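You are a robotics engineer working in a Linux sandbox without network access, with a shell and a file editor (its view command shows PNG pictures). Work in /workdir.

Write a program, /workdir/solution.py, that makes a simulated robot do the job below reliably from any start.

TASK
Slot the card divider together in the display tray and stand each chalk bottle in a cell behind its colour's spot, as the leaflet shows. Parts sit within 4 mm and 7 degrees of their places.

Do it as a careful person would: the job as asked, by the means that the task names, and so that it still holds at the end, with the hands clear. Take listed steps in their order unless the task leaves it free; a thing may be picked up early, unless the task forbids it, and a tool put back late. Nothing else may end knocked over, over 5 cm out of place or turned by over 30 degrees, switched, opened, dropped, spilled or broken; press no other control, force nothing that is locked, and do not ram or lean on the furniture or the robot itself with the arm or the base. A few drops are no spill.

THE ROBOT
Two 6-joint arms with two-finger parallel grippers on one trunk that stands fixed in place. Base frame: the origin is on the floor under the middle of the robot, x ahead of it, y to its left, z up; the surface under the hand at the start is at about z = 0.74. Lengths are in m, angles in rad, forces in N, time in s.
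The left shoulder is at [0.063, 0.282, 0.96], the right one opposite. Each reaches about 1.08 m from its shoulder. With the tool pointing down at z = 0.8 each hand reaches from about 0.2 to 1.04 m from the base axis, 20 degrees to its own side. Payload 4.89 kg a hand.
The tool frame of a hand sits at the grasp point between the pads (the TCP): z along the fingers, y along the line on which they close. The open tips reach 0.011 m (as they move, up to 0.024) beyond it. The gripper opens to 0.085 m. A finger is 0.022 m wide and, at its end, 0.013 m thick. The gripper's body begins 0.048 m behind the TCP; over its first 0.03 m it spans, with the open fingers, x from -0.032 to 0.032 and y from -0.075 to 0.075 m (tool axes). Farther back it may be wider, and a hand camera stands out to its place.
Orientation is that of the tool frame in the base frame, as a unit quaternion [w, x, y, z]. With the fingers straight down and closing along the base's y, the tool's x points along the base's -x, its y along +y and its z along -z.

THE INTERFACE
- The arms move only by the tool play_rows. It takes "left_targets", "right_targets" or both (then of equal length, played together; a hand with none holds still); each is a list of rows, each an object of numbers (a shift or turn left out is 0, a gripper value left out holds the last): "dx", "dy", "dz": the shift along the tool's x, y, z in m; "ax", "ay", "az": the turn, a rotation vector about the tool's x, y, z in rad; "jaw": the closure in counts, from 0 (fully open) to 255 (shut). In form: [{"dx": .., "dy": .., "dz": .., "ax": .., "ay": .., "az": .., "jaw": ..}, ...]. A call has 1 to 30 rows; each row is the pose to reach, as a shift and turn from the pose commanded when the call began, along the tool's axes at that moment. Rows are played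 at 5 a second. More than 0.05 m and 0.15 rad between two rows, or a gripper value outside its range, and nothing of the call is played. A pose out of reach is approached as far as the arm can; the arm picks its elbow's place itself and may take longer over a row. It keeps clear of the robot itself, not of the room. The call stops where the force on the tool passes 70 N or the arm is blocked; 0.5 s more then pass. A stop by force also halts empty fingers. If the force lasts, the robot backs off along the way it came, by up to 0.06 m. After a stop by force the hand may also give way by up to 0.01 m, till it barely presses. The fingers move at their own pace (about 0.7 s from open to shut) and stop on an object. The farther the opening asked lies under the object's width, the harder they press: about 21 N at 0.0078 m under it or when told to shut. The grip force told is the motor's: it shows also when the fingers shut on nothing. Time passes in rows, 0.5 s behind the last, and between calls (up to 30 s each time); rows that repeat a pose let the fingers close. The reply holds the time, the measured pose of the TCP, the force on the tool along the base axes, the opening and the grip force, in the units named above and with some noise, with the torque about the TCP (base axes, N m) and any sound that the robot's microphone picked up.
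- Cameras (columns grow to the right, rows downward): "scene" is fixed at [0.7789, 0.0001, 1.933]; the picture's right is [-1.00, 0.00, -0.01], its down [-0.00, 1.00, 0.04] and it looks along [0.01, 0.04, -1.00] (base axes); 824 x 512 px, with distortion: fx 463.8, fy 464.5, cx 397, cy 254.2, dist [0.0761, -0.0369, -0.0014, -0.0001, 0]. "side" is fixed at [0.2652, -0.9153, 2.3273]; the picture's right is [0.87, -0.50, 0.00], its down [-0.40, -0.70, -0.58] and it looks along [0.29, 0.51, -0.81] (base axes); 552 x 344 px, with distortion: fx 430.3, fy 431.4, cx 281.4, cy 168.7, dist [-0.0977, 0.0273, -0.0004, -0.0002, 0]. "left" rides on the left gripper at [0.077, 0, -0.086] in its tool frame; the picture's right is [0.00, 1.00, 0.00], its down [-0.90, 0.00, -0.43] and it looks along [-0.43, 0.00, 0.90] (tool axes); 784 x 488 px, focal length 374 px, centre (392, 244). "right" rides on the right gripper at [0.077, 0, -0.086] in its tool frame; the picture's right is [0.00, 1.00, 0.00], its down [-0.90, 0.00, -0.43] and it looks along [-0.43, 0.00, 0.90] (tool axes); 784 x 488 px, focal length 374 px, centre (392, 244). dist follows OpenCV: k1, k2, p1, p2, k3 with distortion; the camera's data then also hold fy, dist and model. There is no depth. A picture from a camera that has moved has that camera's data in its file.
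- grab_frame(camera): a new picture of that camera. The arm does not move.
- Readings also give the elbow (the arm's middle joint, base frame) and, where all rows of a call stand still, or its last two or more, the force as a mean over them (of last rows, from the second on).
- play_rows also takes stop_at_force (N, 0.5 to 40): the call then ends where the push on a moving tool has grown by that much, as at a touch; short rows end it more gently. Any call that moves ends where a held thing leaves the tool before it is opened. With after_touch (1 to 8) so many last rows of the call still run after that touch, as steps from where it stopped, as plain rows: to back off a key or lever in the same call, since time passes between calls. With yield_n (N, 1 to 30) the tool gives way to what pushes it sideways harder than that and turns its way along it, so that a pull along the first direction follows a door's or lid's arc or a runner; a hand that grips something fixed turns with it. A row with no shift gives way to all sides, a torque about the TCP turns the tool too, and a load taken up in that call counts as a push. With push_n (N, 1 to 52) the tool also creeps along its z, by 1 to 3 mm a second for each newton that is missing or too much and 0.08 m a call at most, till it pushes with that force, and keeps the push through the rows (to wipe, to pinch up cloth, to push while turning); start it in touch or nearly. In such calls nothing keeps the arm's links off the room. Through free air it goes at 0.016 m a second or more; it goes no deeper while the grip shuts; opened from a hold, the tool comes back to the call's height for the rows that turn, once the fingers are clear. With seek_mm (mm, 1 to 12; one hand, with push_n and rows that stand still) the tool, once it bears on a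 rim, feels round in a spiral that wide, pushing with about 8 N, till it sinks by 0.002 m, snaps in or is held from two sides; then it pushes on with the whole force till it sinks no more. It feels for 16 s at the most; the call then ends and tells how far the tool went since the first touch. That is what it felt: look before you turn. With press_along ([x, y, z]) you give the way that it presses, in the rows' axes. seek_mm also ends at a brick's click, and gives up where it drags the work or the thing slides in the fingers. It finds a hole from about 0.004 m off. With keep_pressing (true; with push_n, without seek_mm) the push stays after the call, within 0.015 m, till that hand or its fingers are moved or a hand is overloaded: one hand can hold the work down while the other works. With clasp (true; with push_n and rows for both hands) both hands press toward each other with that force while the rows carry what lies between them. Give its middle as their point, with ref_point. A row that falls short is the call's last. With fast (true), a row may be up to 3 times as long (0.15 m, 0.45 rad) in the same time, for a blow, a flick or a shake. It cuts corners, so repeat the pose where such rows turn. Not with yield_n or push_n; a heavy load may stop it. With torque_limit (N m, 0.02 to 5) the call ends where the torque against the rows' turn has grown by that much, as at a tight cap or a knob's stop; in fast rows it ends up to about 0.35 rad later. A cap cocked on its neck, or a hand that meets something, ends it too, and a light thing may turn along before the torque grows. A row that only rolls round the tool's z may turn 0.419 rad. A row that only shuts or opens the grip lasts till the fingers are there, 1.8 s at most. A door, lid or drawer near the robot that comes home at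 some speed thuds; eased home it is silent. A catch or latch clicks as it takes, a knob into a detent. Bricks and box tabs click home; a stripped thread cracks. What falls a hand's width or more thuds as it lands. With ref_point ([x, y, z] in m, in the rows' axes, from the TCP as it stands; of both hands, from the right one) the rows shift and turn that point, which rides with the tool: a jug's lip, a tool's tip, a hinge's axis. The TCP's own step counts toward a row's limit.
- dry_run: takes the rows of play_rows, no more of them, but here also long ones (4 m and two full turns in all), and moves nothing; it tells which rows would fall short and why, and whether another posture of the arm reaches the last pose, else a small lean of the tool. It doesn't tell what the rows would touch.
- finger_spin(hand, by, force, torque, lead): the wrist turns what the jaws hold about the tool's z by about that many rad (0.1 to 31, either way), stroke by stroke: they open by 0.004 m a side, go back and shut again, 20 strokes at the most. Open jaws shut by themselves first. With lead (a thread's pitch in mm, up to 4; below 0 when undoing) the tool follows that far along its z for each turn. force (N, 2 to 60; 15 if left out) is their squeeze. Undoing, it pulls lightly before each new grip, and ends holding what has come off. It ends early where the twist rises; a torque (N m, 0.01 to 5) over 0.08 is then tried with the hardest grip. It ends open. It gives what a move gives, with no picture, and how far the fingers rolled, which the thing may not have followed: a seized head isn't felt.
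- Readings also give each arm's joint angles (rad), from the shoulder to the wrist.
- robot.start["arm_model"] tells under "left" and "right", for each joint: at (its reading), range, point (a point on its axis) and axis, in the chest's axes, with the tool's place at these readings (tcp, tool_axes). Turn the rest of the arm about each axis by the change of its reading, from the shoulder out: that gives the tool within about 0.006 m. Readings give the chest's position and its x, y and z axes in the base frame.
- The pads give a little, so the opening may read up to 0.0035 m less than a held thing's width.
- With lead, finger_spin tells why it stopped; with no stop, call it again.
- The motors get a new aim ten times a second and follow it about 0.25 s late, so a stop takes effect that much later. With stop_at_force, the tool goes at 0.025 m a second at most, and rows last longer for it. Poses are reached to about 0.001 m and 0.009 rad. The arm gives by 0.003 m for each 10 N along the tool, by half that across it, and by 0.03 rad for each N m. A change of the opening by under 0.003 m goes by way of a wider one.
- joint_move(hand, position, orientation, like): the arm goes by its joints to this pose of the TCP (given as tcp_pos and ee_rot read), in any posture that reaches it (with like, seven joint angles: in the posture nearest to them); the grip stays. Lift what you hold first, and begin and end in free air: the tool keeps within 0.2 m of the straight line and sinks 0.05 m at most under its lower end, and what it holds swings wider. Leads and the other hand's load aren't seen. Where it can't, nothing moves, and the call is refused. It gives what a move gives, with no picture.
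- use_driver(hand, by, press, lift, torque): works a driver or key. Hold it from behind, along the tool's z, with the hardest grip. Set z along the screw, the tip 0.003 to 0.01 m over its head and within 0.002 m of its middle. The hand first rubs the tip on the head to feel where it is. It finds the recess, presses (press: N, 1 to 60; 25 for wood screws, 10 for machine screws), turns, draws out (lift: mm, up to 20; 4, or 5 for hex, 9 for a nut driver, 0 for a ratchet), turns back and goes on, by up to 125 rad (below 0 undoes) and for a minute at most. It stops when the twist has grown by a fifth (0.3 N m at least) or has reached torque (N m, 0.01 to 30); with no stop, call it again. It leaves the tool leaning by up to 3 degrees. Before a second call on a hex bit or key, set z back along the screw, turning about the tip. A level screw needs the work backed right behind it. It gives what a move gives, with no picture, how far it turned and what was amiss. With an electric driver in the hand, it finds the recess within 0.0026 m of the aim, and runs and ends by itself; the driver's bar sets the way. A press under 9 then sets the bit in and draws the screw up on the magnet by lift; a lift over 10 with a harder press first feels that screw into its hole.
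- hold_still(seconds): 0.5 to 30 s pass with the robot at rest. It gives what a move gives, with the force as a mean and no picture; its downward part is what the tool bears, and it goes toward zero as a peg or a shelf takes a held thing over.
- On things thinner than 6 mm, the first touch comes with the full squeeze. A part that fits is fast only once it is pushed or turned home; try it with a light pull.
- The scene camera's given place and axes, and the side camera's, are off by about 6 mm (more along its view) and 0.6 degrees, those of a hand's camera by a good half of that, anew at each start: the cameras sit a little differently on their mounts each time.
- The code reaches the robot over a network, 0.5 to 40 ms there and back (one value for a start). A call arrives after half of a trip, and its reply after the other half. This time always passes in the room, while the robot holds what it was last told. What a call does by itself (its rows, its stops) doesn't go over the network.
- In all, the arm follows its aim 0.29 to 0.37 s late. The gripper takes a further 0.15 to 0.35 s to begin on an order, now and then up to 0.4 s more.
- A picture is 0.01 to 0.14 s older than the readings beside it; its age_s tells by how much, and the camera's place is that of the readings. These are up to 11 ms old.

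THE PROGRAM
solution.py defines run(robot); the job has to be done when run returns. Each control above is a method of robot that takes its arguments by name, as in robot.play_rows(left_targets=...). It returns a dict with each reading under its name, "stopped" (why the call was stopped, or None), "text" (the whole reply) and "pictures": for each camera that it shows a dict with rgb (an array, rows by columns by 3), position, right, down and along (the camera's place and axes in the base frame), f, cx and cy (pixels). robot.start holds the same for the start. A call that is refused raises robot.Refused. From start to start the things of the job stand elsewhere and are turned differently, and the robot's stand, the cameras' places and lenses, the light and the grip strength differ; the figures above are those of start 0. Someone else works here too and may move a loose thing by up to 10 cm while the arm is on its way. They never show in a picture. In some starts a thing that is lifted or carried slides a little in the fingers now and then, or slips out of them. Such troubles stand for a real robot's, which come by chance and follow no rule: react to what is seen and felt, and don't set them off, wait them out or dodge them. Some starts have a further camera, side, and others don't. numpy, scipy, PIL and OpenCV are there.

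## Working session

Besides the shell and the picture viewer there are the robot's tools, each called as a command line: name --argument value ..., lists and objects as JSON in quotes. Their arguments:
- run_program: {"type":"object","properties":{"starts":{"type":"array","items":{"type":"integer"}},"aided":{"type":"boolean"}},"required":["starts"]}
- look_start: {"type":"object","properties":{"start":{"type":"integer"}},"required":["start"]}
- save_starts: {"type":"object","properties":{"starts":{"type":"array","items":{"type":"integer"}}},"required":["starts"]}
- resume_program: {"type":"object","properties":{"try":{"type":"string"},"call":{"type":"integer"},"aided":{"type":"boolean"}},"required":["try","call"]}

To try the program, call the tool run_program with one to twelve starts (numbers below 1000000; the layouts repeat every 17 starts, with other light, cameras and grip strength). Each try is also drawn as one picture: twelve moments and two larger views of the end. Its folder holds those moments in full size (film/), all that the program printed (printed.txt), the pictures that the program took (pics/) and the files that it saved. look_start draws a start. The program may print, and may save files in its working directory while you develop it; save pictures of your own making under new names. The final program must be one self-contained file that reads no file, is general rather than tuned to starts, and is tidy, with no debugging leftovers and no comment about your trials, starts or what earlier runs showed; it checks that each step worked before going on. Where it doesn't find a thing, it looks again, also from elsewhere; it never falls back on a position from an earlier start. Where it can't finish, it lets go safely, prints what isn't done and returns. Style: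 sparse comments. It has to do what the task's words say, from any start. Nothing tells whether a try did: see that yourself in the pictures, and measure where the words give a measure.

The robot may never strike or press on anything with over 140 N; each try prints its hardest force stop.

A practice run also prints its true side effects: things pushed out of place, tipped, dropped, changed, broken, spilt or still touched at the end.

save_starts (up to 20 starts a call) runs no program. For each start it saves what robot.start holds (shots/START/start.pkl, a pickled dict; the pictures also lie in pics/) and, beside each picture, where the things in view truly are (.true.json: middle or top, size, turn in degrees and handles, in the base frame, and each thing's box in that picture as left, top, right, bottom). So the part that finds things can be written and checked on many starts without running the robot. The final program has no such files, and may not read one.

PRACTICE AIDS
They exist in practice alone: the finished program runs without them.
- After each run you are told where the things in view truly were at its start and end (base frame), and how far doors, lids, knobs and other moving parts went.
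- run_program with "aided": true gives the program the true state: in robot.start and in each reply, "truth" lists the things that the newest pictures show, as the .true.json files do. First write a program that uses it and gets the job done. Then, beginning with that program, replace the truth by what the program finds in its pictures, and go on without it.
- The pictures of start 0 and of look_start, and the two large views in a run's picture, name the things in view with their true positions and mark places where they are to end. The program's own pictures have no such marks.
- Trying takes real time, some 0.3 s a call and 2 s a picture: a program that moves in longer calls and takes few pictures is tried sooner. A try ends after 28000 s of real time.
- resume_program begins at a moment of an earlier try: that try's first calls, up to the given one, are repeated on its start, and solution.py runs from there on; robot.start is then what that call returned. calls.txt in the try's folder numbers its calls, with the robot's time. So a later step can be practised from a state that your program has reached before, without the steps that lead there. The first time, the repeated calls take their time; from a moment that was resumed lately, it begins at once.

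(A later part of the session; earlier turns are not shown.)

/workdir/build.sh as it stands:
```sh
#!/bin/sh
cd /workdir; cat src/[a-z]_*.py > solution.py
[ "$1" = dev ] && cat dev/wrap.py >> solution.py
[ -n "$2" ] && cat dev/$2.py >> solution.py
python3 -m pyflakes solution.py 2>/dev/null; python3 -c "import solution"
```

```bash
cd /workdir; cat dev/wrap.py; for f in drop5 drop6 drop_bottles; do echo "--- $f"; cat dev/$f.py; done
```

```text
# ---- development wrapper: logs only ----
_run = run


def run(robot):
    import sys, pickle, traceback, inspect, time
    from scipy.optimize import linear_sum_assignment as lsa
    out = sys.stdout
    sys.stdout = open("log.txt", "w", buffering=1)
    np.set_printoptions(suppress=True, precision=4, linewidth=200)
    S = dict(n=0, calls=0, r=dict(robot.start), held={}, known=[dict(t) for t in robot.start.get("truth", [])], events=[], hands={})

    def where():
        return "/".join(f.function for f in inspect.stack(0)[::-1] if f.function in vars(Job) and f.function != "do" or f.function in ("lower",))

    def event(*a):
        print(*a)
        S["events"].append(" ".join(map(str, a))[:150])

    def nearest(names, p):
        c = [t for t in S["r"].get("truth", []) if any(n in t["name"] for n in names)]
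        return min(c, key=lambda t: np.linalg.norm(np.array(t["centre"]) - p)) if c else None

    def watch(r):
        S["r"].update(r)
        clock = S["r"]["clock"]
        extra = [l for l in r.get("text", "").split("\n") if l and not l.startswith(("left", "right", "chest", "clock", "stopped"))]
        if extra and "clock" in r:
            print("TEXT", clock, extra)
        if r.get("stopped"):
            print("STOP", clock, where(), r["stopped"][:50], "L", r["left_tcp_pos"], "R", r["right_tcp_pos"])
        if "truth" not in r:
            return
        for side, h in S["hands"].items():
            if h.holding and "clock" in r:
                p = np.array(r[side + "_tcp_pos"]); R = Rotation.from_quat(np.roll(r[side + "_ee_rot"], -1)).as_matrix()
                H = S["held"].get(side)
                t = nearest([H["name"]] if H else ["strip", "bottle"], p + (R @ H["rel"] if H else -0.03 * UP))
                if not t:
                    continue
                rel = R.T @ (np.array(t["centre"]) - p)
                if not H:
                    S["held"][side] = dict(name=t["name"], rel=rel, t=clock, z=p[2]); print("grip", clock, t["name"], r[side + "_grip_width"], r[side + "_gripper_force"], np.round(tool_angles(R)), np.round(rel * 1000, 1))
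                elif np.linalg.norm(rel - H["rel"]) > 0.0018:
                    print("SLID", clock, "after %.1f s dz %.3f" % (clock - H["t"], p[2] - H["z"]), t["name"], np.round(R @ (rel - H["rel"]) * 1000, 1), t["centre"], t["yaw"], t["tilt"], t["foot_top_z"], r[side + "_grip_width"])
                    H["rel"] = rel
            elif not h.holding:
                S["held"].pop(side, None)
        for name in {t["name"] for t in r["truth"]}:
            A = [t for t in r["truth"] if t["name"] == name]; B = [k for k in S["known"] if k["name"] == name]
            D = np.array([[np.linalg.norm(np.array(k["centre"]) - t["centre"]) ** 0.5 for k in B] for t in A]).reshape(len(A), len(B))
            ii, jj = lsa(D)
            for i, j in zip(ii, jj):
                if D[i, j] ** 2 > 0.005:
                    if not any(H["name"] == name for H in S["held"].values()):
                        print("MOVED", clock, where(), name, B[j]["centre"], A[i]["centre"], B[j]["yaw"], A[i]["yaw"], A[i]["tilt"], "R", S["r"]["right_tcp_pos"], "L", S["r"]["left_tcp_pos"])
                    B[j].update(A[i])
            S["known"].extend(dict(A[i]) for i in range(len(A)) if i not in ii)

    class Proxy:
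        Refused, state = robot.Refused, S
        start = {k: v for k, v in robot.start.items() if k != "truth"}

        def __getattr__(self, name):
            def call(**kw):
                S["calls"] = S.get("calls", 0) + 1
                r = inject(robot, name, kw, where(), S) if "inject" in globals() else None
                r = r or getattr(robot, name)(**kw)
                watch(r)
                S["last"] = r
                return {k: v for k, v in r.items() if k != "truth"}
            return call

    look, init, play, grip = Hand.look, Hand.__init__, Hand._play, Hand.grip

    def logged_look(self):
        view = look(self)
        r = S["last"]; pic = dict(r["pictures"][self.side]); pic["png"] = cv2.imencode(".png", pic.pop("rgb"))[1]; S["n"] += 1
        pickle.dump(dict(pic=pic, truth=r.get("truth"), p=self.tcp, R=self.axes, side=self.side, w=self.width, mount=self.mount, call=S["calls"]),
                    open("%03d_%s_%s.pkl" % (S["n"], self.side, where().split("/")[-1]), "wb"))
        return view

    def logged_init(self, *a):
        init(self, *a); S["hands"][self.side] = self

    def logged_play(self, poses, jaw=None, touch=None, push=None):
        try:
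            ok = play(self, poses, jaw, touch, push)
        except Lost:
            event("LOST", S["r"]["clock"], "call", S["calls"], where(), self.tcp)
            raise
        S.setdefault("errs", []).append(self.tcp - poses[-1][0] if ok else np.zeros(3))
        return ok

    def logged_grip(self, *a):
        ok = grip(self, *a)
        print("call", S["calls"], where(), "grip", ok, self.width)
        watch({k: v for k, v in S["r"].items() if k not in ("text", "stopped")})
        return ok

    feel = Job.feel_down

    def logged_feel(self, hand, tcp, enough, nudges, force=5):
        n = S["calls"]
        t = nearest(["strip", "bottle"], hand.tcp - 0.03 * UP)
        print("call", n, "feel", where(), "aim", tcp, "thing", t and (t["centre"], t["yaw"], t["tilt"], t["foot_top_z"]), "tcp", hand.tcp)
        ok = feel(self, hand, tcp, enough, nudges, force)
        print("   felt", ok, "calls", S["calls"] - n, "above %.4f" % (hand.tcp[2] - tcp[2]), S["r"][hand.side + "_force"])
        if S["calls"] - n > 2:
            event("NUDGED", where(), S["calls"] - n, ok)
        return ok

    inspect_, see_ = Job.inspect_cell, Job.see_divider

    def logged_inspect(self, cell, views):
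        there = inspect_(self, cell, views); ok = self.filled(cell)
        m = self.tray.cell(*cell); t = nearest(["bottle"], m + 0.055 * UP); b = self.cells.get(cell)
        print("CELL", cell, ok, "seen", b and np.round((b.foot - m)[:2] * 1000, 1), "true", t and (np.round((t["centre"] - m)[:2] * 1000, 1), t["tilt"]), where())
        if not ok and b:
            event("OFFCELL", cell, b and np.round((b.foot - m)[:2] * 1000, 1))
        return there

    def logged_see(self, slots, views):
        strips = see_(self, slots, views)
        for slot, q in zip(slots, strips):
            seat = self.seat(slot); t = nearest(["long" if slot is None else "short"], seat.top)
            print("STRIP", slot, q and np.round(np.r_[(q.top - seat.top) * 1000, q.yaw, q.pitch], 1), "true", t and (np.round((t["centre"] - seat.top + 0.035 * UP) * 1000, 1), t["yaw"], t["tilt"]))
        return strips

    right_ = Job.right_bottle

    def logged_right(self, bottle):
        print("RIGHTING call", S["calls"], bottle.paint, bottle.point(0.055), round(heading(bottle.axis)), "tilt", round(np.degrees(np.arccos(bottle.axis[2]))))
        right_(self, bottle)
        print("RIGHTED", [(t["centre"], t["tilt"]) for t in S["known"] if bottle.paint in t["name"]])
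        S["steps"] = S.get("steps", []) + ["right:" + bottle.paint[0] + ("L" if bottle.lying else "F")]

    Job.right_bottle = logged_right

    def show(v):
        if isinstance(v, Strip):
            return "Strip(%d mid %s yaw %.0f pitch %.0f tilt %.0f)" % (v.length * 1000, np.round(v.middle, 4), v.yaw, v.pitch, np.degrees(np.arccos(np.clip(v.axes[2, 2], -1, 1))))
        if isinstance(v, np.ndarray):
            return "R%s" % np.round(tool_angles(v)) if v.shape == (3, 3) else str(np.round(v, 4)) if v.size < 8 else "array"
        return "(" + ", ".join(map(show, v)) + ")" if isinstance(v, (tuple, list)) else str(v)

    def traced(name):
        f = getattr(Job, name)

        def g(self, *a):
            print(">>", name, "call", S["calls"], show(a)[:300])
            v = f(self, *a)
            print("<<", name, "call", S["calls"], show(v)[:400], [(t["name"][:5], t["centre"], t["yaw"], t["tilt"]) for t in S["r"].get("truth", []) if "strip" in t["name"]])
            S["steps"] = S.get("steps", []) + [name.split("_")[-1 if name[0] == "h" else 0] + ("" if v is not None and v is not False or name == "prop_up" else "!")]
            return v
        setattr(Job, name, g)

    def shown(name):
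        f = getattr(Job, name)

        def g(self, *a):
            v = f(self, *a)
            print("==", name, show(v)[:300])
            return v
        setattr(Job, name, g)

    shown("plan_regrip"); shown("plan_setdown")
    survey_ = Job.survey_bottles

    def logged_survey(self, wide):
        survey_(self, wide)
        print("SURVEY", wide, [(b.paint[0], np.round(b.point(0.055), 3).tolist(), round(np.degrees(np.arccos(b.axis[2])))) for b in self.bottles])
        if wide:
            S["steps"] = S.get("steps", []) + ["wide"]
    Job.survey_bottles = logged_survey

    for name in ("search_strip", "plan_lift", "lift_stray", "hand_over", "hand_back", "push_stray", "prop_up"):
        traced(name)
    Job.inspect_cell, Job.see_divider = logged_inspect, logged_see
    Hand.look, Hand.__init__, Hand._play, Hand.grip, Job.feel_down = logged_look, logged_init, logged_play, logged_grip, logged_feel
    t0 = time.process_time()
    try:
        _run(Proxy())
    except Exception:
        traceback.print_exc(file=sys.stdout)
    E = np.array(S.get("errs", [[0, 0, 0]])) * 1000
    print("aim errors", E.std(0), np.percentile(np.abs(E), 98, axis=0), "cpu %.0f" % (time.process_time() - t0), "clock", S["r"]["clock"], "calls", S.get("calls"), "pics", S["n"])
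    lines = open("log.txt").read().split("\n")
    sys.stdout = out
    print("\n".join([e for e in S["events"] if not (e.startswith("LOST") and "inject" in globals())][:10] + [" ".join(S.get("steps", []))] + [l[:200] for l in lines if l.startswith(("Not ", "The ", "Trace")) or "Error" in l]))
--- drop5


# ---- practice: the long strip is let go over the tray, to exercise the rescue ----
_feel = Job.feel_down
_D = {}
def _truth(hand):
    return [(t["centre"], t["yaw"], t["tilt"]) for t in hand.robot.state["r"]["truth"] if "long" in t["name"]]
def feel_down(self, hand, tcp, enough, nudges, force=5):
    if not _D:
        rng = _D["rng"] = np.random.default_rng(int(1e4 * sum(np.abs(hand.robot.start["left_force"]) * [1, 7, 31])))
        hand.go(tcp + rng.uniform(0.02, 0.07) * UP + rng.uniform(-0.015, 0.015) * self.tray.axes[:, 0],
                rot(rng.choice([-1, 1]) * rng.uniform(0.05, 0.3) * self.tray.axes[:, 1]) @ hand.aim_axes)
        hand.set_jaw(0.03)
        hand.set_jaw(0.03)
        hand.rise(0.05)
        hand.look()
        print("DROPPED call", hand.robot.state["calls"], _truth(hand))
        hand.robot.state["events"].append("DROPPED %s" % _truth(hand))
        raise Lost(hand.tcp)
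    return _feel(self, hand, tcp, enough, nudges, force)
def _do(self):
    self.left.park()
    self.measure_tray()
    self.set_long_strip()
    self.set_short_strip(1)
    raise Trouble("practice ends here")
Job.feel_down, Job.do = feel_down, _do
--- drop6


# ---- practice: a short strip is let go beside the block, again and again ----
def _truth(self):
    return [(t["centre"], t["yaw"], t["tilt"]) for t in self.left.robot.state["r"]["truth"] if "short" in t["name"] and (t["tilt"] > 5 or abs(t["centre"][2] - 0.783) > 0.002)]
def _do(self):
    hand = self.left
    S = hand.robot.state
    rng = np.random.default_rng(int(1e4 * sum(np.abs(hand.robot.start["left_force"]) * [1, 7, 31])))
    hand.park()
    self.measure_tray()
    self.grooves = [1, 2, 3, 0]
    seat = self.seat(1)
    self.take_strip(seat, (0, 10, 20))
    self.choices = lambda strays: []
    for k in range(3):
        hand.rise(0.1 if hand.aim[2] < 0.9 else 0.01)
        b = self.block
        local = [(-0.125, 0), (-0.125, rng.uniform(-0.03, 0.03)), (rng.uniform(-0.1, 0), -0.08), (rng.uniform(-0.1, 0), 0.08)][rng.integers(4)]
        p = b.foot + turn(b.yaw) @ [*local, 0]
        yaw = b.yaw + (90 if local[0] < -0.11 else 0) + rng.normal(0, 12)
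        yaw = wrap(2 * (yaw + 30)) / 2 - 30
        axes = tool(yaw, 0)
        hand.travel(at_height(p, 0.93), axes, level=0.93)
        side = np.sign((b.foot - p) @ axes[:, 1])
        hand.go(at_height(p, 0.865), rot(side * rng.uniform(0.1, 0.35) * np.cross(UP, axes[:, 1])) @ axes)
        hand.set_jaw(0.03)
        hand.set_jaw(0.03)
        hand.rise(0.06)
        hand.look()
        S["events"].append("DROPPED %s %s" % (np.round(local, 2), _truth(self)))
        S["steps"] = S.get("steps", []) + ["|"]
        print("DROPPED call", S["calls"], _truth(self))
        place = hand.tcp
        for _ in range(8):
            stray = self.search_strip(seat, place)
            try:
                if self.take_stray(stray, seat, (0, 10, 20)):
                    break
                place = hand.tcp
            except Lost as lost:
                place = lost.place
                hand.rise(0.04)
                self.right.park()
        else:
            raise Trouble("gave up")
    raise Trouble("practice ends here")
Job.do = _do
--- drop_bottles


# ---- practice: no divider, each bottle is dropped once ----
def _do(self):
    self.left.park()
    self.measure_tray()
    self.grooves, self.block = [], Block(0.8, 0.6, 0)
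    self.fill_cells()
Job.do = _do
_rng = None


def inject(robot, name, kw, where, S):
    global _rng
    _rng = _rng or np.random.default_rng(int(1e4 * sum(np.abs(robot.start["left_force"]) * [1, 7, 31])))
    h = S["hands"].get("right")
    if name != "play_rows" or not h or not h.holding or not where.endswith("carry_bottle"):
        return None
    if S.get("src") is not h.source:
        S["src"], S["nth"] = h.source, 0
        S["when"] = (0 if _rng.random() < 0.6 else 1) if not S.get("dropped") and S.get("drops", 0) < 5 and not abs(h.source[0][2] - 0.865) < 0.003 else -1
        S["dropped"] = S["when"] >= 0
    else:
        S["nth"] += 1
    if S["nth"] != S["when"]:
        return None
    rows = kw["right_targets"]
    k = _rng.integers(1, max(2, len(rows) - 3 - 2 * (S["when"] == 1)))
    S["drops"] = S.get("drops", 0) + 1
    r = robot.play_rows(right_targets=[dict(q, jaw=150.0) if i >= k else q for i, q in enumerate(rows[:k + 4])])
    print("DROP", S["when"], k, len(rows), r["right_tcp_pos"])
    return dict(r, stopped="it left the tool")
```

```bash
cd /workdir; ./build.sh dev drop6
```

```text
(no output)
```

run_program --starts '[2,15,1,10,5,13]' --aided true

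```text
start 2: the program ran to its end; ended at 808 s after 276 calls; force stops 0; side effects: none; picture: runs/053_start2/film.png
truly, at the start (base frame, m): long divider strip middle [0.942, 0.278, 0.783], turned -107.0 degrees; short divider strip middle [0.784, 0.326, 0.783], turned -107.0 degrees; short divider strip middle [0.837, 0.31, 0.783], turned -107.0 degrees; short divider strip middle [0.889, 0.294, 0.783], turned -107.0 degrees; red chalk bottle middle [0.794, -0.386, 0.795], turned 148.0 degrees; red chalk bottle middle [0.678, -0.389, 0.795], turned -8.0 degrees; yellow chalk bottle middle [0.71, -0.222, 0.795], turned -87.0 degrees; yellow chalk bottle middle [0.883, -0.358, 0.795], turned -95.0 degrees; blue chalk bottle middle [0.79, -0.229, 0.795], turned 46.0 degrees; blue chalk bottle middle [0.777, -0.309, 0.795], turned 93.0 degrees; green chalk bottle middle [0.922, -0.219, 0.795], turned -149.0 degrees; green chalk bottle middle [0.673, -0.304, 0.795], turned -15.0 degrees; display tray middle [0.79, 0.0, 0.775], turned -90.0 degrees; grooved block middle [0.863, 0.302, 0.752], turned -107.0 degrees
truly, at the end (base frame, m): long divider strip middle [0.942, 0.278, 0.783], turned -107.0 degrees; short divider strip middle [0.74, 0.172, 0.755], turned 63.0 degrees; short divider strip middle [0.837, 0.31, 0.783], turned -107.0 degrees; short divider strip middle [0.889, 0.294, 0.783], turned -107.0 degrees; red chalk bottle middle [0.794, -0.386, 0.795], turned 148.0 degrees; red chalk bottle middle [0.678, -0.389, 0.795], turned -8.0 degrees; yellow chalk bottle middle [0.71, -0.222, 0.795], turned -87.0 degrees; yellow chalk bottle middle [0.883, -0.358, 0.795], turned -95.0 degrees; blue chalk bottle middle [0.79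, -0.229, 0.795], turned 46.0 degrees; blue chalk bottle middle [0.777, -0.309, 0.795], turned 93.0 degrees; green chalk bottle middle [0.922, -0.219, 0.795], turned -149.0 degrees; green chalk bottle middle [0.673, -0.304, 0.795], turned -15.0 degrees; grooved block middle [0.863, 0.302, 0.752], turned -107.0 degrees
DROPPED [-0.12  0.01] [([0.701, 0.365, 0.741], -106.0, 90)]
DROPPED [-0.1   0.08] [([0.817, 0.448, 0.741], 160.0, 90)]
DROPPED [-0.1   0.08] [([0.787, 0.461, 0.741], 176.0, 90)]
| search plan lift over back | search plan lift over back | search plan lift over back
Not finished: practice ends here. Still to place: 4 of the 4 strips and 8 of the 8 bottles.

start 15: the program ran to its end; ended at 1015 s after 343 calls; force stops 0; side effects: none; picture: runs/053_start15/film.png
truly, at the start (base frame, m): long divider strip middle [0.789, 0.154, 0.783], turned -119.0 degrees; short divider strip middle [0.645, 0.236, 0.783], turned -119.0 degrees; short divider strip middle [0.693, 0.209, 0.783], turned -119.0 degrees; short divider strip middle [0.741, 0.181, 0.783], turned -119.0 degrees; red chalk bottle middle [0.788, -0.55, 0.795], turned 157.0 degrees; red chalk bottle middle [0.696, -0.542, 0.795], turned -30.0 degrees; yellow chalk bottle middle [0.622, -0.338, 0.795], turned -109.0 degrees; yellow chalk bottle middle [0.92, -0.477, 0.795], turned -105.0 degrees; blue chalk bottle middle [0.76, -0.357, 0.795], turned 58.0 degrees; blue chalk bottle middle [0.733, -0.464, 0.795], turned 101.0 degrees; green chalk bottle middle [0.836, -0.359, 0.795], turned -157.0 degrees; green chalk bottle middle [0.629, -0.439, 0.795], turned -27.0 degrees; grooved block middle [0.717, 0.195, 0.752], turned -119.0 degrees; display tray middle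 [0.74, -0.15, 0.775], turned -90.0 degrees
truly, at the end (base frame, m): long divider strip middle [0.788, 0.153, 0.783], turned -118.0 degrees; short divider strip middle [0.721, 0.054, 0.775], turned 75.0 degrees; short divider strip middle [0.692, 0.203, 0.783], turned -118.0 degrees; short divider strip middle [0.74, 0.179, 0.783], turned -118.0 degrees; red chalk bottle middle [0.788, -0.55, 0.795], turned 157.0 degrees; red chalk bottle middle [0.696, -0.542, 0.795], turned -30.0 degrees; yellow chalk bottle middle [0.622, -0.338, 0.795], turned -109.0 degrees; yellow chalk bottle middle [0.92, -0.477, 0.795], turned -105.0 degrees; blue chalk bottle middle [0.76, -0.357, 0.795], turned 58.0 degrees; blue chalk bottle middle [0.733, -0.464, 0.795], turned 101.0 degrees; green chalk bottle middle [0.836, -0.359, 0.795], turned -157.0 degrees; green chalk bottle middle [0.629, -0.439, 0.795], turned -27.0 degrees; grooved block middle [0.715, 0.191, 0.752], turned -118.0 degrees; display tray middle [0.74, -0.15, 0.775], turned -90.0 degrees
DROPPED [-0.05  0.08] [([0.712, 0.276, 0.77], -24.0, 34)]
DROPPED [-0.08 -0.08] [([0.61, 0.155, 0.757], -36.0, 68)]
DROPPED [-0.12  0.  ] [([0.606, 0.257, 0.757], 62.0, 63)]
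| search plan lift over back | search plan lift over back | search plan! push search plan lift! search plan lift over back
Not finished: practice ends here. Still to place: 4 of the 4 strips and 8 of the 8 bottles.

start 1: the program ran to its end; ended at 1137 s after 380 calls; force stops 0; side effects: none; picture: runs/053_start1/film.png
truly, at the start (base frame, m): long divider strip middle [0.804, 0.282, 0.783], turned -70.0 degrees; short divider strip middle [0.649, 0.226, 0.783], turned -70.0 degrees; short divider strip middle [0.701, 0.245, 0.783], turned -70.0 degrees; short divider strip middle [0.753, 0.264, 0.783], turned -70.0 degrees; red chalk bottle middle [0.805, -0.486, 0.795], turned 174.0 degrees; red chalk bottle middle [0.64, -0.518, 0.795], turned -18.0 degrees; yellow chalk bottle middle [0.638, -0.305, 0.795], turned -62.0 degrees; yellow chalk bottle middle [0.948, -0.377, 0.795], turned -119.0 degrees; blue chalk bottle middle [0.719, -0.317, 0.795], turned 34.0 degrees; blue chalk bottle middle [0.858, -0.416, 0.795], turned 78.0 degrees; green chalk bottle middle [0.901, -0.252, 0.795], turned 160.0 degrees; green chalk bottle middle [0.737, -0.398, 0.795], turned -14.0 degrees; grooved block middle [0.727, 0.254, 0.752], turned -70.0 degrees; display tray middle [0.74, -0.1, 0.775], turned -90.0 degrees
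truly, at the end (base frame, m): long divider strip middle [0.804, 0.282, 0.783], turned -70.0 degrees; short divider strip middle [0.676, 0.081, 0.745], turned -107.0 degrees; short divider strip middle [0.7, 0.246, 0.783], turned -69.0 degrees; short divider strip middle [0.753, 0.264, 0.783], turned -70.0 degrees; red chalk bottle middle [0.805, -0.486, 0.795], turned 174.0 degrees; red chalk bottle middle [0.64, -0.518, 0.795], turned -18.0 degrees; yellow chalk bottle middle [0.638, -0.305, 0.795], turned -62.0 degrees; yellow chalk bottle middle [0.948, -0.377, 0.795], turned -119.0 degrees; blue chalk bottle middle [0.719, -0.317, 0.795], turned 34.0 degrees; blue chalk bottle middle [0.858, -0.416, 0.795], turned 78.0 degrees; green chalk bottle middle [0.901, -0.252, 0.795], turned 160.0 degrees; green chalk bottle middle [0.737, -0.398, 0.795], turned -14.0 degrees; grooved block middle [0.727, 0.254, 0.752], turned -70.0 degrees
DROPPED [-0.07 -0.08] [([0.694, 0.15, 0.755], 20.0, 68)]
DROPPED [-0.12  0.  ] [([0.606, 0.211, 0.757], -70.0, 64)]
DROPPED [-0.1  -0.08] [([0.665, 0.149, 0.757], 20.0, 63)]
| search plan! push search plan! push search plan lift over back | search plan! push search plan lift over back | search plan lift over back
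Not finished: practice ends here. Still to place: 4 of the 4 strips and 8 of the 8 bottles.

start 10: the program ran to its end; ended at 1540 s after 509 calls; force stops 0; side effects: none; picture: runs/053_start10/film.png
truly, at the start (base frame, m): long divider strip middle [0.89, 0.293, 0.783], turned -91.0 degrees; short divider strip middle [0.725, 0.295, 0.783], turned -91.0 degrees; short divider strip middle [0.78, 0.295, 0.783], turned -91.0 degrees; short divider strip middle [0.835, 0.294, 0.783], turned -91.0 degrees; red chalk bottle middle [0.891, -0.355, 0.795], turned 132.0 degrees; red chalk bottle middle [0.724, -0.396, 0.795], turned -17.0 degrees; yellow chalk bottle middle [0.697, -0.172, 0.795], turned -94.0 degrees; yellow chalk bottle middle [0.936, -0.266, 0.795], turned -61.0 degrees; blue chalk bottle middle [0.811, -0.144, 0.795], turned 59.0 degrees; blue chalk bottle middle [0.79, -0.295, 0.795], turned 126.0 degrees; green chalk bottle middle [0.924, -0.168, 0.795], turned -22.0 degrees; green chalk bottle middle [0.678, -0.274, 0.795], turned -59.0 degrees; display tray middle [0.79, 0.05, 0.775], turned -90.0 degrees
truly, at the end (base frame, m): long divider strip middle [0.891, 0.293, 0.783], turned -91.0 degrees; short divider strip middle [0.784, 0.221, 0.758], turned 0.0 degrees; short divider strip middle [0.785, 0.306, 0.783], turned -91.0 degrees; short divider strip middle [0.839, 0.294, 0.783], turned -91.0 degrees; red chalk bottle middle [0.891, -0.355, 0.795], turned 132.0 degrees; red chalk bottle middle [0.724, -0.396, 0.795], turned -17.0 degrees; yellow chalk bottle middle [0.697, -0.172, 0.795], turned -94.0 degrees; yellow chalk bottle middle [0.936, -0.266, 0.795], turned -61.0 degrees; blue chalk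 bottle middle [0.811, -0.144, 0.795], turned 59.0 degrees; blue chalk bottle middle [0.79, -0.295, 0.795], turned 126.0 degrees; green chalk bottle middle [0.924, -0.168, 0.795], turned -22.0 degrees; green chalk bottle middle [0.678, -0.274, 0.795], turned -59.0 degrees; grooved block middle [0.809, 0.294, 0.752], turned -91.0 degrees
DROPPED [-0.12  0.  ] [([0.634, 0.274, 0.741], -69.0, 90)]
DROPPED [-0.12  0.02] [([0.633, 0.292, 0.741], 111.0, 90)]
DROPPED [-0.06 -0.08] [([0.754, 0.224, 0.763], -9.0, 51)]
| search plan lift over back | search plan lift over back | search plan! push search plan! push search plan! push search plan! push search plan! push search plan! push search plan! push search plan! push
Not finished: gave up. Still to place: 4 of the 4 strips and 8 of the 8 bottles.

start 5: the program ran to its end; ended at 1007 s after 354 calls; force stops 0; side effects: none; picture: runs/053_start5/film.png
truly, at the start (base frame, m): long divider strip middle [0.937, 0.11, 0.783], turned -97.0 degrees; short divider strip middle [0.774, 0.131, 0.783], turned -97.0 degrees; short divider strip middle [0.828, 0.124, 0.783], turned -97.0 degrees; short divider strip middle [0.883, 0.117, 0.783], turned -97.0 degrees; red chalk bottle middle [0.801, -0.5, 0.795], turned 147.0 degrees; red chalk bottle middle [0.634, -0.527, 0.795], turned 25.0 degrees; yellow chalk bottle middle [0.621, -0.295, 0.795], turned -64.0 degrees; yellow chalk bottle middle [0.908, -0.302, 0.795], turned -72.0 degrees; blue chalk bottle middle [0.718, -0.301, 0.795], turned 44.0 degrees; blue chalk bottle middle [0.805, -0.402, 0.795], turned 77.0 degrees; green chalk bottle middle [0.821, -0.299, 0.795], turned -143.0 degrees; green chalk bottle middle [0.666, -0.387,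 0.795], turned -29.0 degrees; display tray middle [0.74, -0.1, 0.775], turned -90.0 degrees; grooved block middle [0.856, 0.12, 0.752], turned -97.0 degrees
truly, at the end (base frame, m): long divider strip middle [0.937, 0.11, 0.783], turned -97.0 degrees; short divider strip middle [0.725, 0.119, 0.775], turned 75.0 degrees; short divider strip middle [0.83, 0.122, 0.783], turned -97.0 degrees; short divider strip middle [0.883, 0.117, 0.783], turned -97.0 degrees; red chalk bottle middle [0.801, -0.5, 0.795], turned 147.0 degrees; red chalk bottle middle [0.634, -0.527, 0.795], turned 25.0 degrees; yellow chalk bottle middle [0.621, -0.295, 0.795], turned -64.0 degrees; yellow chalk bottle middle [0.908, -0.302, 0.795], turned -72.0 degrees; blue chalk bottle middle [0.718, -0.301, 0.795], turned 44.0 degrees; blue chalk bottle middle [0.805, -0.402, 0.795], turned 77.0 degrees; green chalk bottle middle [0.821, -0.299, 0.795], turned -143.0 degrees; green chalk bottle middle [0.666, -0.387, 0.795], turned -29.0 degrees
DROPPED [-0.05  0.08] [([0.822, 0.207, 0.757], 3.0, 69)]
DROPPED [-0.02  0.08] [([0.85, 0.215, 0.755], 3.0, 72)]
DROPPED [-0.12  0.  ] [([0.728, 0.137, 0.757], 83.0, 64)]
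| search plan lift over back | search plan lift over back | search plan! push search plan! push search plan lift over back
Not finished: practice ends here. Still to place: 4 of the 4 strips and 8 of the 8 bottles.

start 13: the program ran to its end; ended at 1033 s after 354 calls; force stops 0; side effects: none; picture: runs/053_start13/film.png
truly, at the start (base frame, m): long divider strip middle [0.853, 0.284, 0.783], turned -91.0 degrees; short divider strip middle [0.688, 0.287, 0.783], turned -91.0 degrees; short divider strip middle [0.743, 0.286, 0.783], turned -91.0 degrees; short divider strip middle [0.798, 0.285, 0.783], turned -91.0 degrees; red chalk bottle middle [0.829, -0.468, 0.795], turned 155.0 degrees; red chalk bottle middle [0.65, -0.475, 0.795], turned 14.0 degrees; yellow chalk bottle middle [0.641, -0.237, 0.795], turned -82.0 degrees; yellow chalk bottle middle [0.893, -0.29, 0.795], turned -135.0 degrees; blue chalk bottle middle [0.733, -0.265, 0.795], turned 54.0 degrees; blue chalk bottle middle [0.757, -0.385, 0.795], turned 82.0 degrees; green chalk bottle middle [0.881, -0.193, 0.795], turned 12.0 degrees; green chalk bottle middle [0.638, -0.313, 0.795], turned -101.0 degrees; grooved block middle [0.771, 0.286, 0.752], turned -91.0 degrees; display tray middle [0.74, -0.05, 0.775], turned -90.0 degrees
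truly, at the end (base frame, m): long divider strip middle [0.853, 0.284, 0.783], turned -91.0 degrees; short divider strip middle [0.722, 0.156, 0.775], turned 75.0 degrees; short divider strip middle [0.743, 0.286, 0.783], turned -91.0 degrees; short divider strip middle [0.798, 0.285, 0.783], turned -91.0 degrees; red chalk bottle middle [0.829, -0.468, 0.795], turned 155.0 degrees; red chalk bottle middle [0.65, -0.475, 0.795], turned 14.0 degrees; yellow chalk bottle middle [0.641, -0.237, 0.795], turned -82.0 degrees; yellow chalk bottle middle [0.893, -0.29, 0.795], turned -135.0 degrees; blue chalk bottle middle [0.733, -0.265, 0.795], turned 54.0 degrees; blue chalk bottle middle [0.757, -0.385, 0.795], turned 82.0 degrees; green chalk bottle middle [0.881, -0.193, 0.795], turned 12.0 degrees; green chalk bottle middle [0.638, -0.313, 0.795], turned -101.0 degrees; grooved block middle [0.771, 0.286, 0.752], turned -91.0 degrees
DROPPED [-0.12  0.  ] [([0.662, 0.286, 0.765], -93.0, 90)]
DROPPED [-0.12  0.01] [([0.644, 0.303, 0.757], 89.0, 63)]
DROPPED [-0.12  0.  ] [([0.644, 0.299, 0.757], 89.0, 63)]
| search plan lift over back | search plan! push search plan lift over back | search plan! push search plan lift over back
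Not finished: practice ends here. Still to place: 4 of the 4 strips and 8 of the 8 bottles.
```

```bash
cd /workdir; grep -n -A400 "DROPPED call" runs/053_start10/log.txt | tail -70 | cut -c1-260
```

```text
47->> push_stray call 240 (Strip(101 mid [0.7537 0.2248 0.7637] yaw -9 pitch 0 tilt 51), array)
48-STOP 689.0 take_stray/push_stray stopped in row 24 (left hand): the force on the to L [0.6862, 0.2491, 0.7876] R [0.6206, -0.4499, 1.0401]
49-MOVED 695.7 take_stray/push_stray short divider strip [0.754, 0.224, 0.763] [0.785, 0.221, 0.758] -9.0 0.0 61 R [0.6206, -0.4499, 1.0401] L [0.7233, 0.2431, 0.7879]
50-MOVED 695.7 take_stray/push_stray short divider strip [0.78, 0.295, 0.783] [0.785, 0.306, 0.783] -91.0 -91.0 7 R [0.6206, -0.4499, 1.0401] L [0.7233, 0.2431, 0.7879]
51-MOVED 695.7 take_stray/push_stray short divider strip [0.835, 0.294, 0.783] [0.84, 0.294, 0.783] -91.0 -91.0 7 R [0.6206, -0.4499, 1.0401] L [0.7233, 0.2431, 0.7879]
52-<< push_stray call 246 True [('long ', [0.891, 0.293, 0.783], -91.0, 0), ('short', [0.784, 0.221, 0.758], -1.0, 61), ('short', [0.785, 0.306, 0.783], -91.0, 6), ('short', [0.839, 0.294, 0.783], -91.0, 6)]
53->> search_strip call 246 (Strip(101 mid [0.7897 0.1028 0.7851] yaw 0 pitch 0 tilt 0), [0.7237 0.2432 0.8375])
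54-<< search_strip call 277 Strip(101 mid [0.7835 0.222  0.7581] yaw -0 pitch 1 tilt 63) [('long ', [0.891, 0.293, 0.783], -91.0, 0), ('short', [0.784, 0.221, 0.758], -1.0, 61), ('short', [0.785, 0.306, 0.783], -91.0, 6), ('short', [0.839, 0.294, 0.783], -91.0
55->> plan_lift call 277 (Strip(101 mid [0.7835 0.222  0.7581] yaw -0 pitch 1 tilt 63), array)
56-<< plan_lift call 277 None [('long ', [0.891, 0.293, 0.783], -91.0, 0), ('short', [0.784, 0.221, 0.758], -1.0, 61), ('short', [0.785, 0.306, 0.783], -91.0, 6), ('short', [0.839, 0.294, 0.783], -91.0, 6)]
57->> push_stray call 277 (Strip(101 mid [0.7835 0.222  0.7581] yaw -0 pitch 1 tilt 63), array)
58-MOVED 819.6 take_stray/push_stray short divider strip [0.785, 0.221, 0.758] [0.785, 0.214, 0.767] 0.0 0.0 42 R [0.6198, -0.4495, 1.0409] L [0.8099, 0.2446, 0.8004]
59-MOVED 821.1 take_stray/push_stray short divider strip [0.785, 0.214, 0.767] [0.784, 0.221, 0.758] 0.0 0.0 61 R [0.6206, -0.4498, 1.0401] L [0.8087, 0.2354, 0.8363]
60-<< push_stray call 283 True [('long ', [0.891, 0.293, 0.783], -91.0, 0), ('short', [0.784, 0.221, 0.758], 0.0, 61), ('short', [0.785, 0.306, 0.783], -91.0, 6), ('short', [0.839, 0.294, 0.783], -91.0, 6)]
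61->> search_strip call 283 (Strip(101 mid [0.7897 0.1028 0.7851] yaw 0 pitch 0 tilt 0), [0.8087 0.2354 0.8363])
62-<< search_strip call 314 Strip(101 mid [0.7842 0.2212 0.7583] yaw 0 pitch 1 tilt 62) [('long ', [0.891, 0.293, 0.783], -91.0, 0), ('short', [0.784, 0.221, 0.758], 0.0, 61), ('short', [0.785, 0.306, 0.783], -91.0, 6), ('short', [0.839, 0.294, 0.783], -91.0, 
63->> plan_lift call 314 (Strip(101 mid [0.7842 0.2212 0.7583] yaw 0 pitch 1 tilt 62), array)
64-<< plan_lift call 314 None [('long ', [0.891, 0.293, 0.783], -91.0, 0), ('short', [0.784, 0.221, 0.758], 0.0, 61), ('short', [0.785, 0.306, 0.783], -91.0, 6), ('short', [0.839, 0.294, 0.783], -91.0, 6)]
65->> push_stray call 314 (Strip(101 mid [0.7842 0.2212 0.7583] yaw 0 pitch 1 tilt 62), array)
66-STOP 931.0 take_stray/push_stray stopped in row 24 (left hand): the force on the to L [0.8085, 0.2716, 0.7878] R [0.6205, -0.4499, 1.0402]
67-MOVED 937.6 take_stray/push_stray short divider strip [0.784, 0.221, 0.758] [0.785, 0.206, 0.772] 0.0 0.0 26 R [0.6204, -0.4499, 1.0403] L [0.8097, 0.2349, 0.8094]
68-MOVED 939.1 take_stray/push_stray short divider strip [0.785, 0.206, 0.772] [0.785, 0.221, 0.758] 0.0 0.0 61 R [0.6206, -0.4498, 1.0402] L [0.8095, 0.2339, 0.8557]
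69-<< push_stray call 320 True [('long ', [0.891, 0.293, 0.783], -91.0, 0), ('short', [0.785, 0.221, 0.758], 0.0, 61), ('short', [0.785, 0.306, 0.783], -91.0, 6), ('short', [0.839, 0.294, 0.783], -91.0, 6)]
70->> search_strip call 320 (Strip(101 mid [0.7897 0.1028 0.7851] yaw 0 pitch 0 tilt 0), [0.8095 0.2339 0.8557])
71-<< search_strip call 351 Strip(101 mid [0.7846 0.2211 0.7587] yaw -1 pitch 0 tilt 60) [('long ', [0.891, 0.293, 0.783], -91.0, 0), ('short', [0.785, 0.221, 0.758], 0.0, 61), ('short', [0.785, 0.306, 0.783], -91.0, 6), ('short', [0.839, 0.294, 0.783], -91.0,
72->> plan_lift call 351 (Strip(101 mid [0.7846 0.2211 0.7587] yaw -1 pitch 0 tilt 60), array)
73-<< plan_lift call 351 None [('long ', [0.891, 0.293, 0.783], -91.0, 0), ('short', [0.785, 0.221, 0.758], 0.0, 61), ('short', [0.785, 0.306, 0.783], -91.0, 6), ('short', [0.839, 0.294, 0.783], -91.0, 6)]
74->> push_stray call 351 (Strip(101 mid [0.7846 0.2211 0.7587] yaw -1 pitch 0 tilt 60), array)
75-STOP 1047.7 take_stray/push_stray stopped in row 24 (left hand): the force on the to L [0.8101, 0.2713, 0.788] R [0.6205, -0.4499, 1.0402]
76-MOVED 1054.3 take_stray/push_stray short divider strip [0.785, 0.221, 0.758] [0.785, 0.206, 0.772] 0.0 0.0 26 R [0.6204, -0.4498, 1.0403] L [0.8109, 0.234, 0.811]
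77-MOVED 1055.8 take_stray/push_stray short divider strip [0.785, 0.206, 0.772] [0.785, 0.221, 0.758] 0.0 0.0 61 R [0.6206, -0.4498, 1.0401] L [0.8099, 0.2326, 0.8571]
78-<< push_stray call 357 True [('long ', [0.891, 0.293, 0.783], -91.0, 0), ('short', [0.785, 0.221, 0.758], 0.0, 61), ('short', [0.785, 0.306, 0.783], -91.0, 6), ('short', [0.839, 0.294, 0.783], -91.0, 6)]
79->> search_strip call 357 (Strip(101 mid [0.7897 0.1028 0.7851] yaw 0 pitch 0 tilt 0), [0.8099 0.2326 0.8571])
80-<< search_strip call 388 Strip(101 mid [0.7843 0.2211 0.7587] yaw 0 pitch 1 tilt 62) [('long ', [0.891, 0.293, 0.783], -91.0, 0), ('short', [0.785, 0.221, 0.758], 0.0, 61), ('short', [0.785, 0.306, 0.783], -91.0, 6), ('short', [0.839, 0.294, 0.783], -91.0, 
81->> plan_lift call 388 (Strip(101 mid [0.7843 0.2211 0.7587] yaw 0 pitch 1 tilt 62), array)
82-<< plan_lift call 388 None [('long ', [0.891, 0.293, 0.783], -91.0, 0), ('short', [0.785, 0.221, 0.758], 0.0, 61), ('short', [0.785, 0.306, 0.783], -91.0, 6), ('short', [0.839, 0.294, 0.783], -91.0, 6)]
83->> push_stray call 388 (Strip(101 mid [0.7843 0.2211 0.7587] yaw 0 pitch 1 tilt 62), array)
84-STOP 1166.2 take_stray/push_stray stopped in row 24 (left hand): the force on the to L [0.8093, 0.272, 0.7878] R [0.6206, -0.4499, 1.0402]
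85-MOVED 1172.9 take_stray/push_stray short divider strip [0.785, 0.221, 0.758] [0.785, 0.205, 0.772] 0.0 0.0 25 R [0.6205, -0.4498, 1.0403] L [0.8098, 0.2346, 0.7878]
86-MOVED 1174.3 take_stray/push_stray short divider strip [0.785, 0.205, 0.772] [0.785, 0.221, 0.758] 0.0 0.0 61 R [0.6205, -0.4499, 1.0402] L [0.8096, 0.2341, 0.8374]
87-<< push_stray call 394 True [('long ', [0.891, 0.293, 0.783], -91.0, 0), ('short', [0.785, 0.221, 0.758], 0.0, 61), ('short', [0.785, 0.306, 0.783], -91.0, 6), ('short', [0.839, 0.294, 0.783], -91.0, 6)]
88->> search_strip call 394 (Strip(101 mid [0.7897 0.1028 0.7851] yaw 0 pitch 0 tilt 0), [0.8096 0.2341 0.8374])
89-<< search_strip call 425 Strip(101 mid [0.7849 0.2212 0.7583] yaw -1 pitch 0 tilt 61) [('long ', [0.891, 0.293, 0.783], -91.0, 0), ('short', [0.785, 0.221, 0.758], 0.0, 61), ('short', [0.785, 0.306, 0.783], -91.0, 6), ('short', [0.839, 0.294, 0.783], -91.0,
90->> plan_lift call 425 (Strip(101 mid [0.7849 0.2212 0.7583] yaw -1 pitch 0 tilt 61), array)
91-<< plan_lift call 425 None [('long ', [0.891, 0.293, 0.783], -91.0, 0), ('short', [0.785, 0.221, 0.758], 0.0, 61), ('short', [0.785, 0.306, 0.783], -91.0, 6), ('short', [0.839, 0.294, 0.783], -91.0, 6)]
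92->> push_stray call 425 (Strip(101 mid [0.7849 0.2212 0.7583] yaw -1 pitch 0 tilt 61), array)
93-STOP 1284.5 take_stray/push_stray stopped in row 24 (left hand): the force on the to L [0.8102, 0.2716, 0.7878] R [0.6205, -0.4499, 1.0402]
94-MOVED 1291.2 take_stray/push_stray short divider strip [0.785, 0.221, 0.758] [0.785, 0.206, 0.772] 0.0 0.0 27 R [0.6204, -0.4498, 1.0403] L [0.8107, 0.2341, 0.8109]
95-MOVED 1292.6 take_stray/push_stray short divider strip [0.785, 0.206, 0.772] [0.785, 0.221, 0.758] 0.0 0.0 61 R [0.6206, -0.4499, 1.0401] L [0.8107, 0.2336, 0.8568]
96-<< push_stray call 431 True [('long ', [0.891, 0.293, 0.783], -91.0, 0), ('short', [0.785, 0.221, 0.758], 0.0, 61), ('short', [0.785, 0.306, 0.783], -91.0, 6), ('short', [0.839, 0.294, 0.783], -91.0, 6)]
97->> search_strip call 431 (Strip(101 mid [0.7897 0.1028 0.7851] yaw 0 pitch 0 tilt 0), [0.8107 0.2336 0.8568])
98-<< search_strip call 462 Strip(101 mid [0.7847 0.2213 0.7587] yaw 0 pitch 1 tilt 61) [('long ', [0.891, 0.293, 0.783], -91.0, 0), ('short', [0.785, 0.221, 0.758], 0.0, 61), ('short', [0.785, 0.306, 0.783], -91.0, 6), ('short', [0.839, 0.294, 0.783], -91.0, 
99->> plan_lift call 462 (Strip(101 mid [0.7847 0.2213 0.7587] yaw 0 pitch 1 tilt 61), array)
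100-<< plan_lift call 462 None [('long ', [0.891, 0.293, 0.783], -91.0, 0), ('short', [0.785, 0.221, 0.758], 0.0, 61), ('short', [0.785, 0.306, 0.783], -91.0, 6), ('short', [0.839, 0.294, 0.783], -91.0, 6)]
101->> push_stray call 462 (Strip(101 mid [0.7847 0.2213 0.7587] yaw 0 pitch 1 tilt 61), array)
102-STOP 1404.5 take_stray/push_stray stopped in row 24 (left hand): the force on the to L [0.8096, 0.2723, 0.7877] R [0.6205, -0.4499, 1.0402]
103-MOVED 1411.1 take_stray/push_stray short divider strip [0.785, 0.221, 0.758] [0.784, 0.205, 0.772] 0.0 0.0 25 R [0.6205, -0.4499, 1.0402] L [0.8095, 0.2339, 0.7878]
104-MOVED 1412.6 take_stray/push_stray short divider strip [0.784, 0.205, 0.772] [0.784, 0.221, 0.758] 0.0 0.0 61 R [0.6206, -0.4498, 1.0401] L [0.8098, 0.2343, 0.8375]
105-<< push_stray call 468 True [('long ', [0.891, 0.293, 0.783], -91.0, 0), ('short', [0.784, 0.221, 0.758], 0.0, 61), ('short', [0.785, 0.306, 0.783], -91.0, 6), ('short', [0.839, 0.294, 0.783], -91.0, 6)]
106->> search_strip call 468 (Strip(101 mid [0.7897 0.1028 0.7851] yaw 0 pitch 0 tilt 0), [0.8098 0.2343 0.8375])
107-<< search_strip call 499 Strip(101 mid [0.7833 0.2212 0.7594] yaw -180 pitch -1 tilt 61) [('long ', [0.891, 0.293, 0.783], -91.0, 0), ('short', [0.784, 0.221, 0.758], 0.0, 61), ('short', [0.785, 0.306, 0.783], -91.0, 6), ('short', [0.839, 0.294, 0.783], -9
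108->> plan_lift call 499 (Strip(101 mid [0.7833 0.2212 0.7594] yaw -180 pitch -1 tilt 61), array)
109-<< plan_lift call 499 None [('long ', [0.891, 0.293, 0.783], -91.0, 0), ('short', [0.784, 0.221, 0.758], 0.0, 61), ('short', [0.785, 0.306, 0.783], -91.0, 6), ('short', [0.839, 0.294, 0.783], -91.0, 6)]
110->> push_stray call 499 (Strip(101 mid [0.7833 0.2212 0.7594] yaw -180 pitch -1 tilt 61), array)
111-STOP 1523.0 take_stray/push_stray stopped in row 24 (left hand): the force on the to L [0.7513, 0.2717, 0.79] R [0.6206, -0.4499, 1.0402]
112-MOVED 1529.6 take_stray/push_stray short divider strip [0.784, 0.221, 0.758] [0.784, 0.205, 0.772] 0.0 0.0 25 R [0.6205, -0.4499, 1.0402] L [0.7516, 0.2346, 0.7898]
113-MOVED 1531.1 take_stray/push_stray short divider strip [0.784, 0.205, 0.772] [0.784, 0.221, 0.758] 0.0 0.0 61 R [0.6206, -0.4498, 1.0401] L [0.7521, 0.2346, 0.8394]
114-<< push_stray call 505 True [('long ', [0.891, 0.293, 0.783], -91.0, 0), ('short', [0.784, 0.221, 0.758], 0.0, 61), ('short', [0.785, 0.306, 0.783], -91.0, 6), ('short', [0.839, 0.294, 0.783], -91.0, 6)]
115-Not finished: gave up. Still to place: 4 of the 4 strips and 8 of the 8 bottles.
116-aim errors [0.4102 0.7853 2.3687] [1.0587 1.0665 3.992 ] cpu 459 clock 1539.8 calls 509 pics 131
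```

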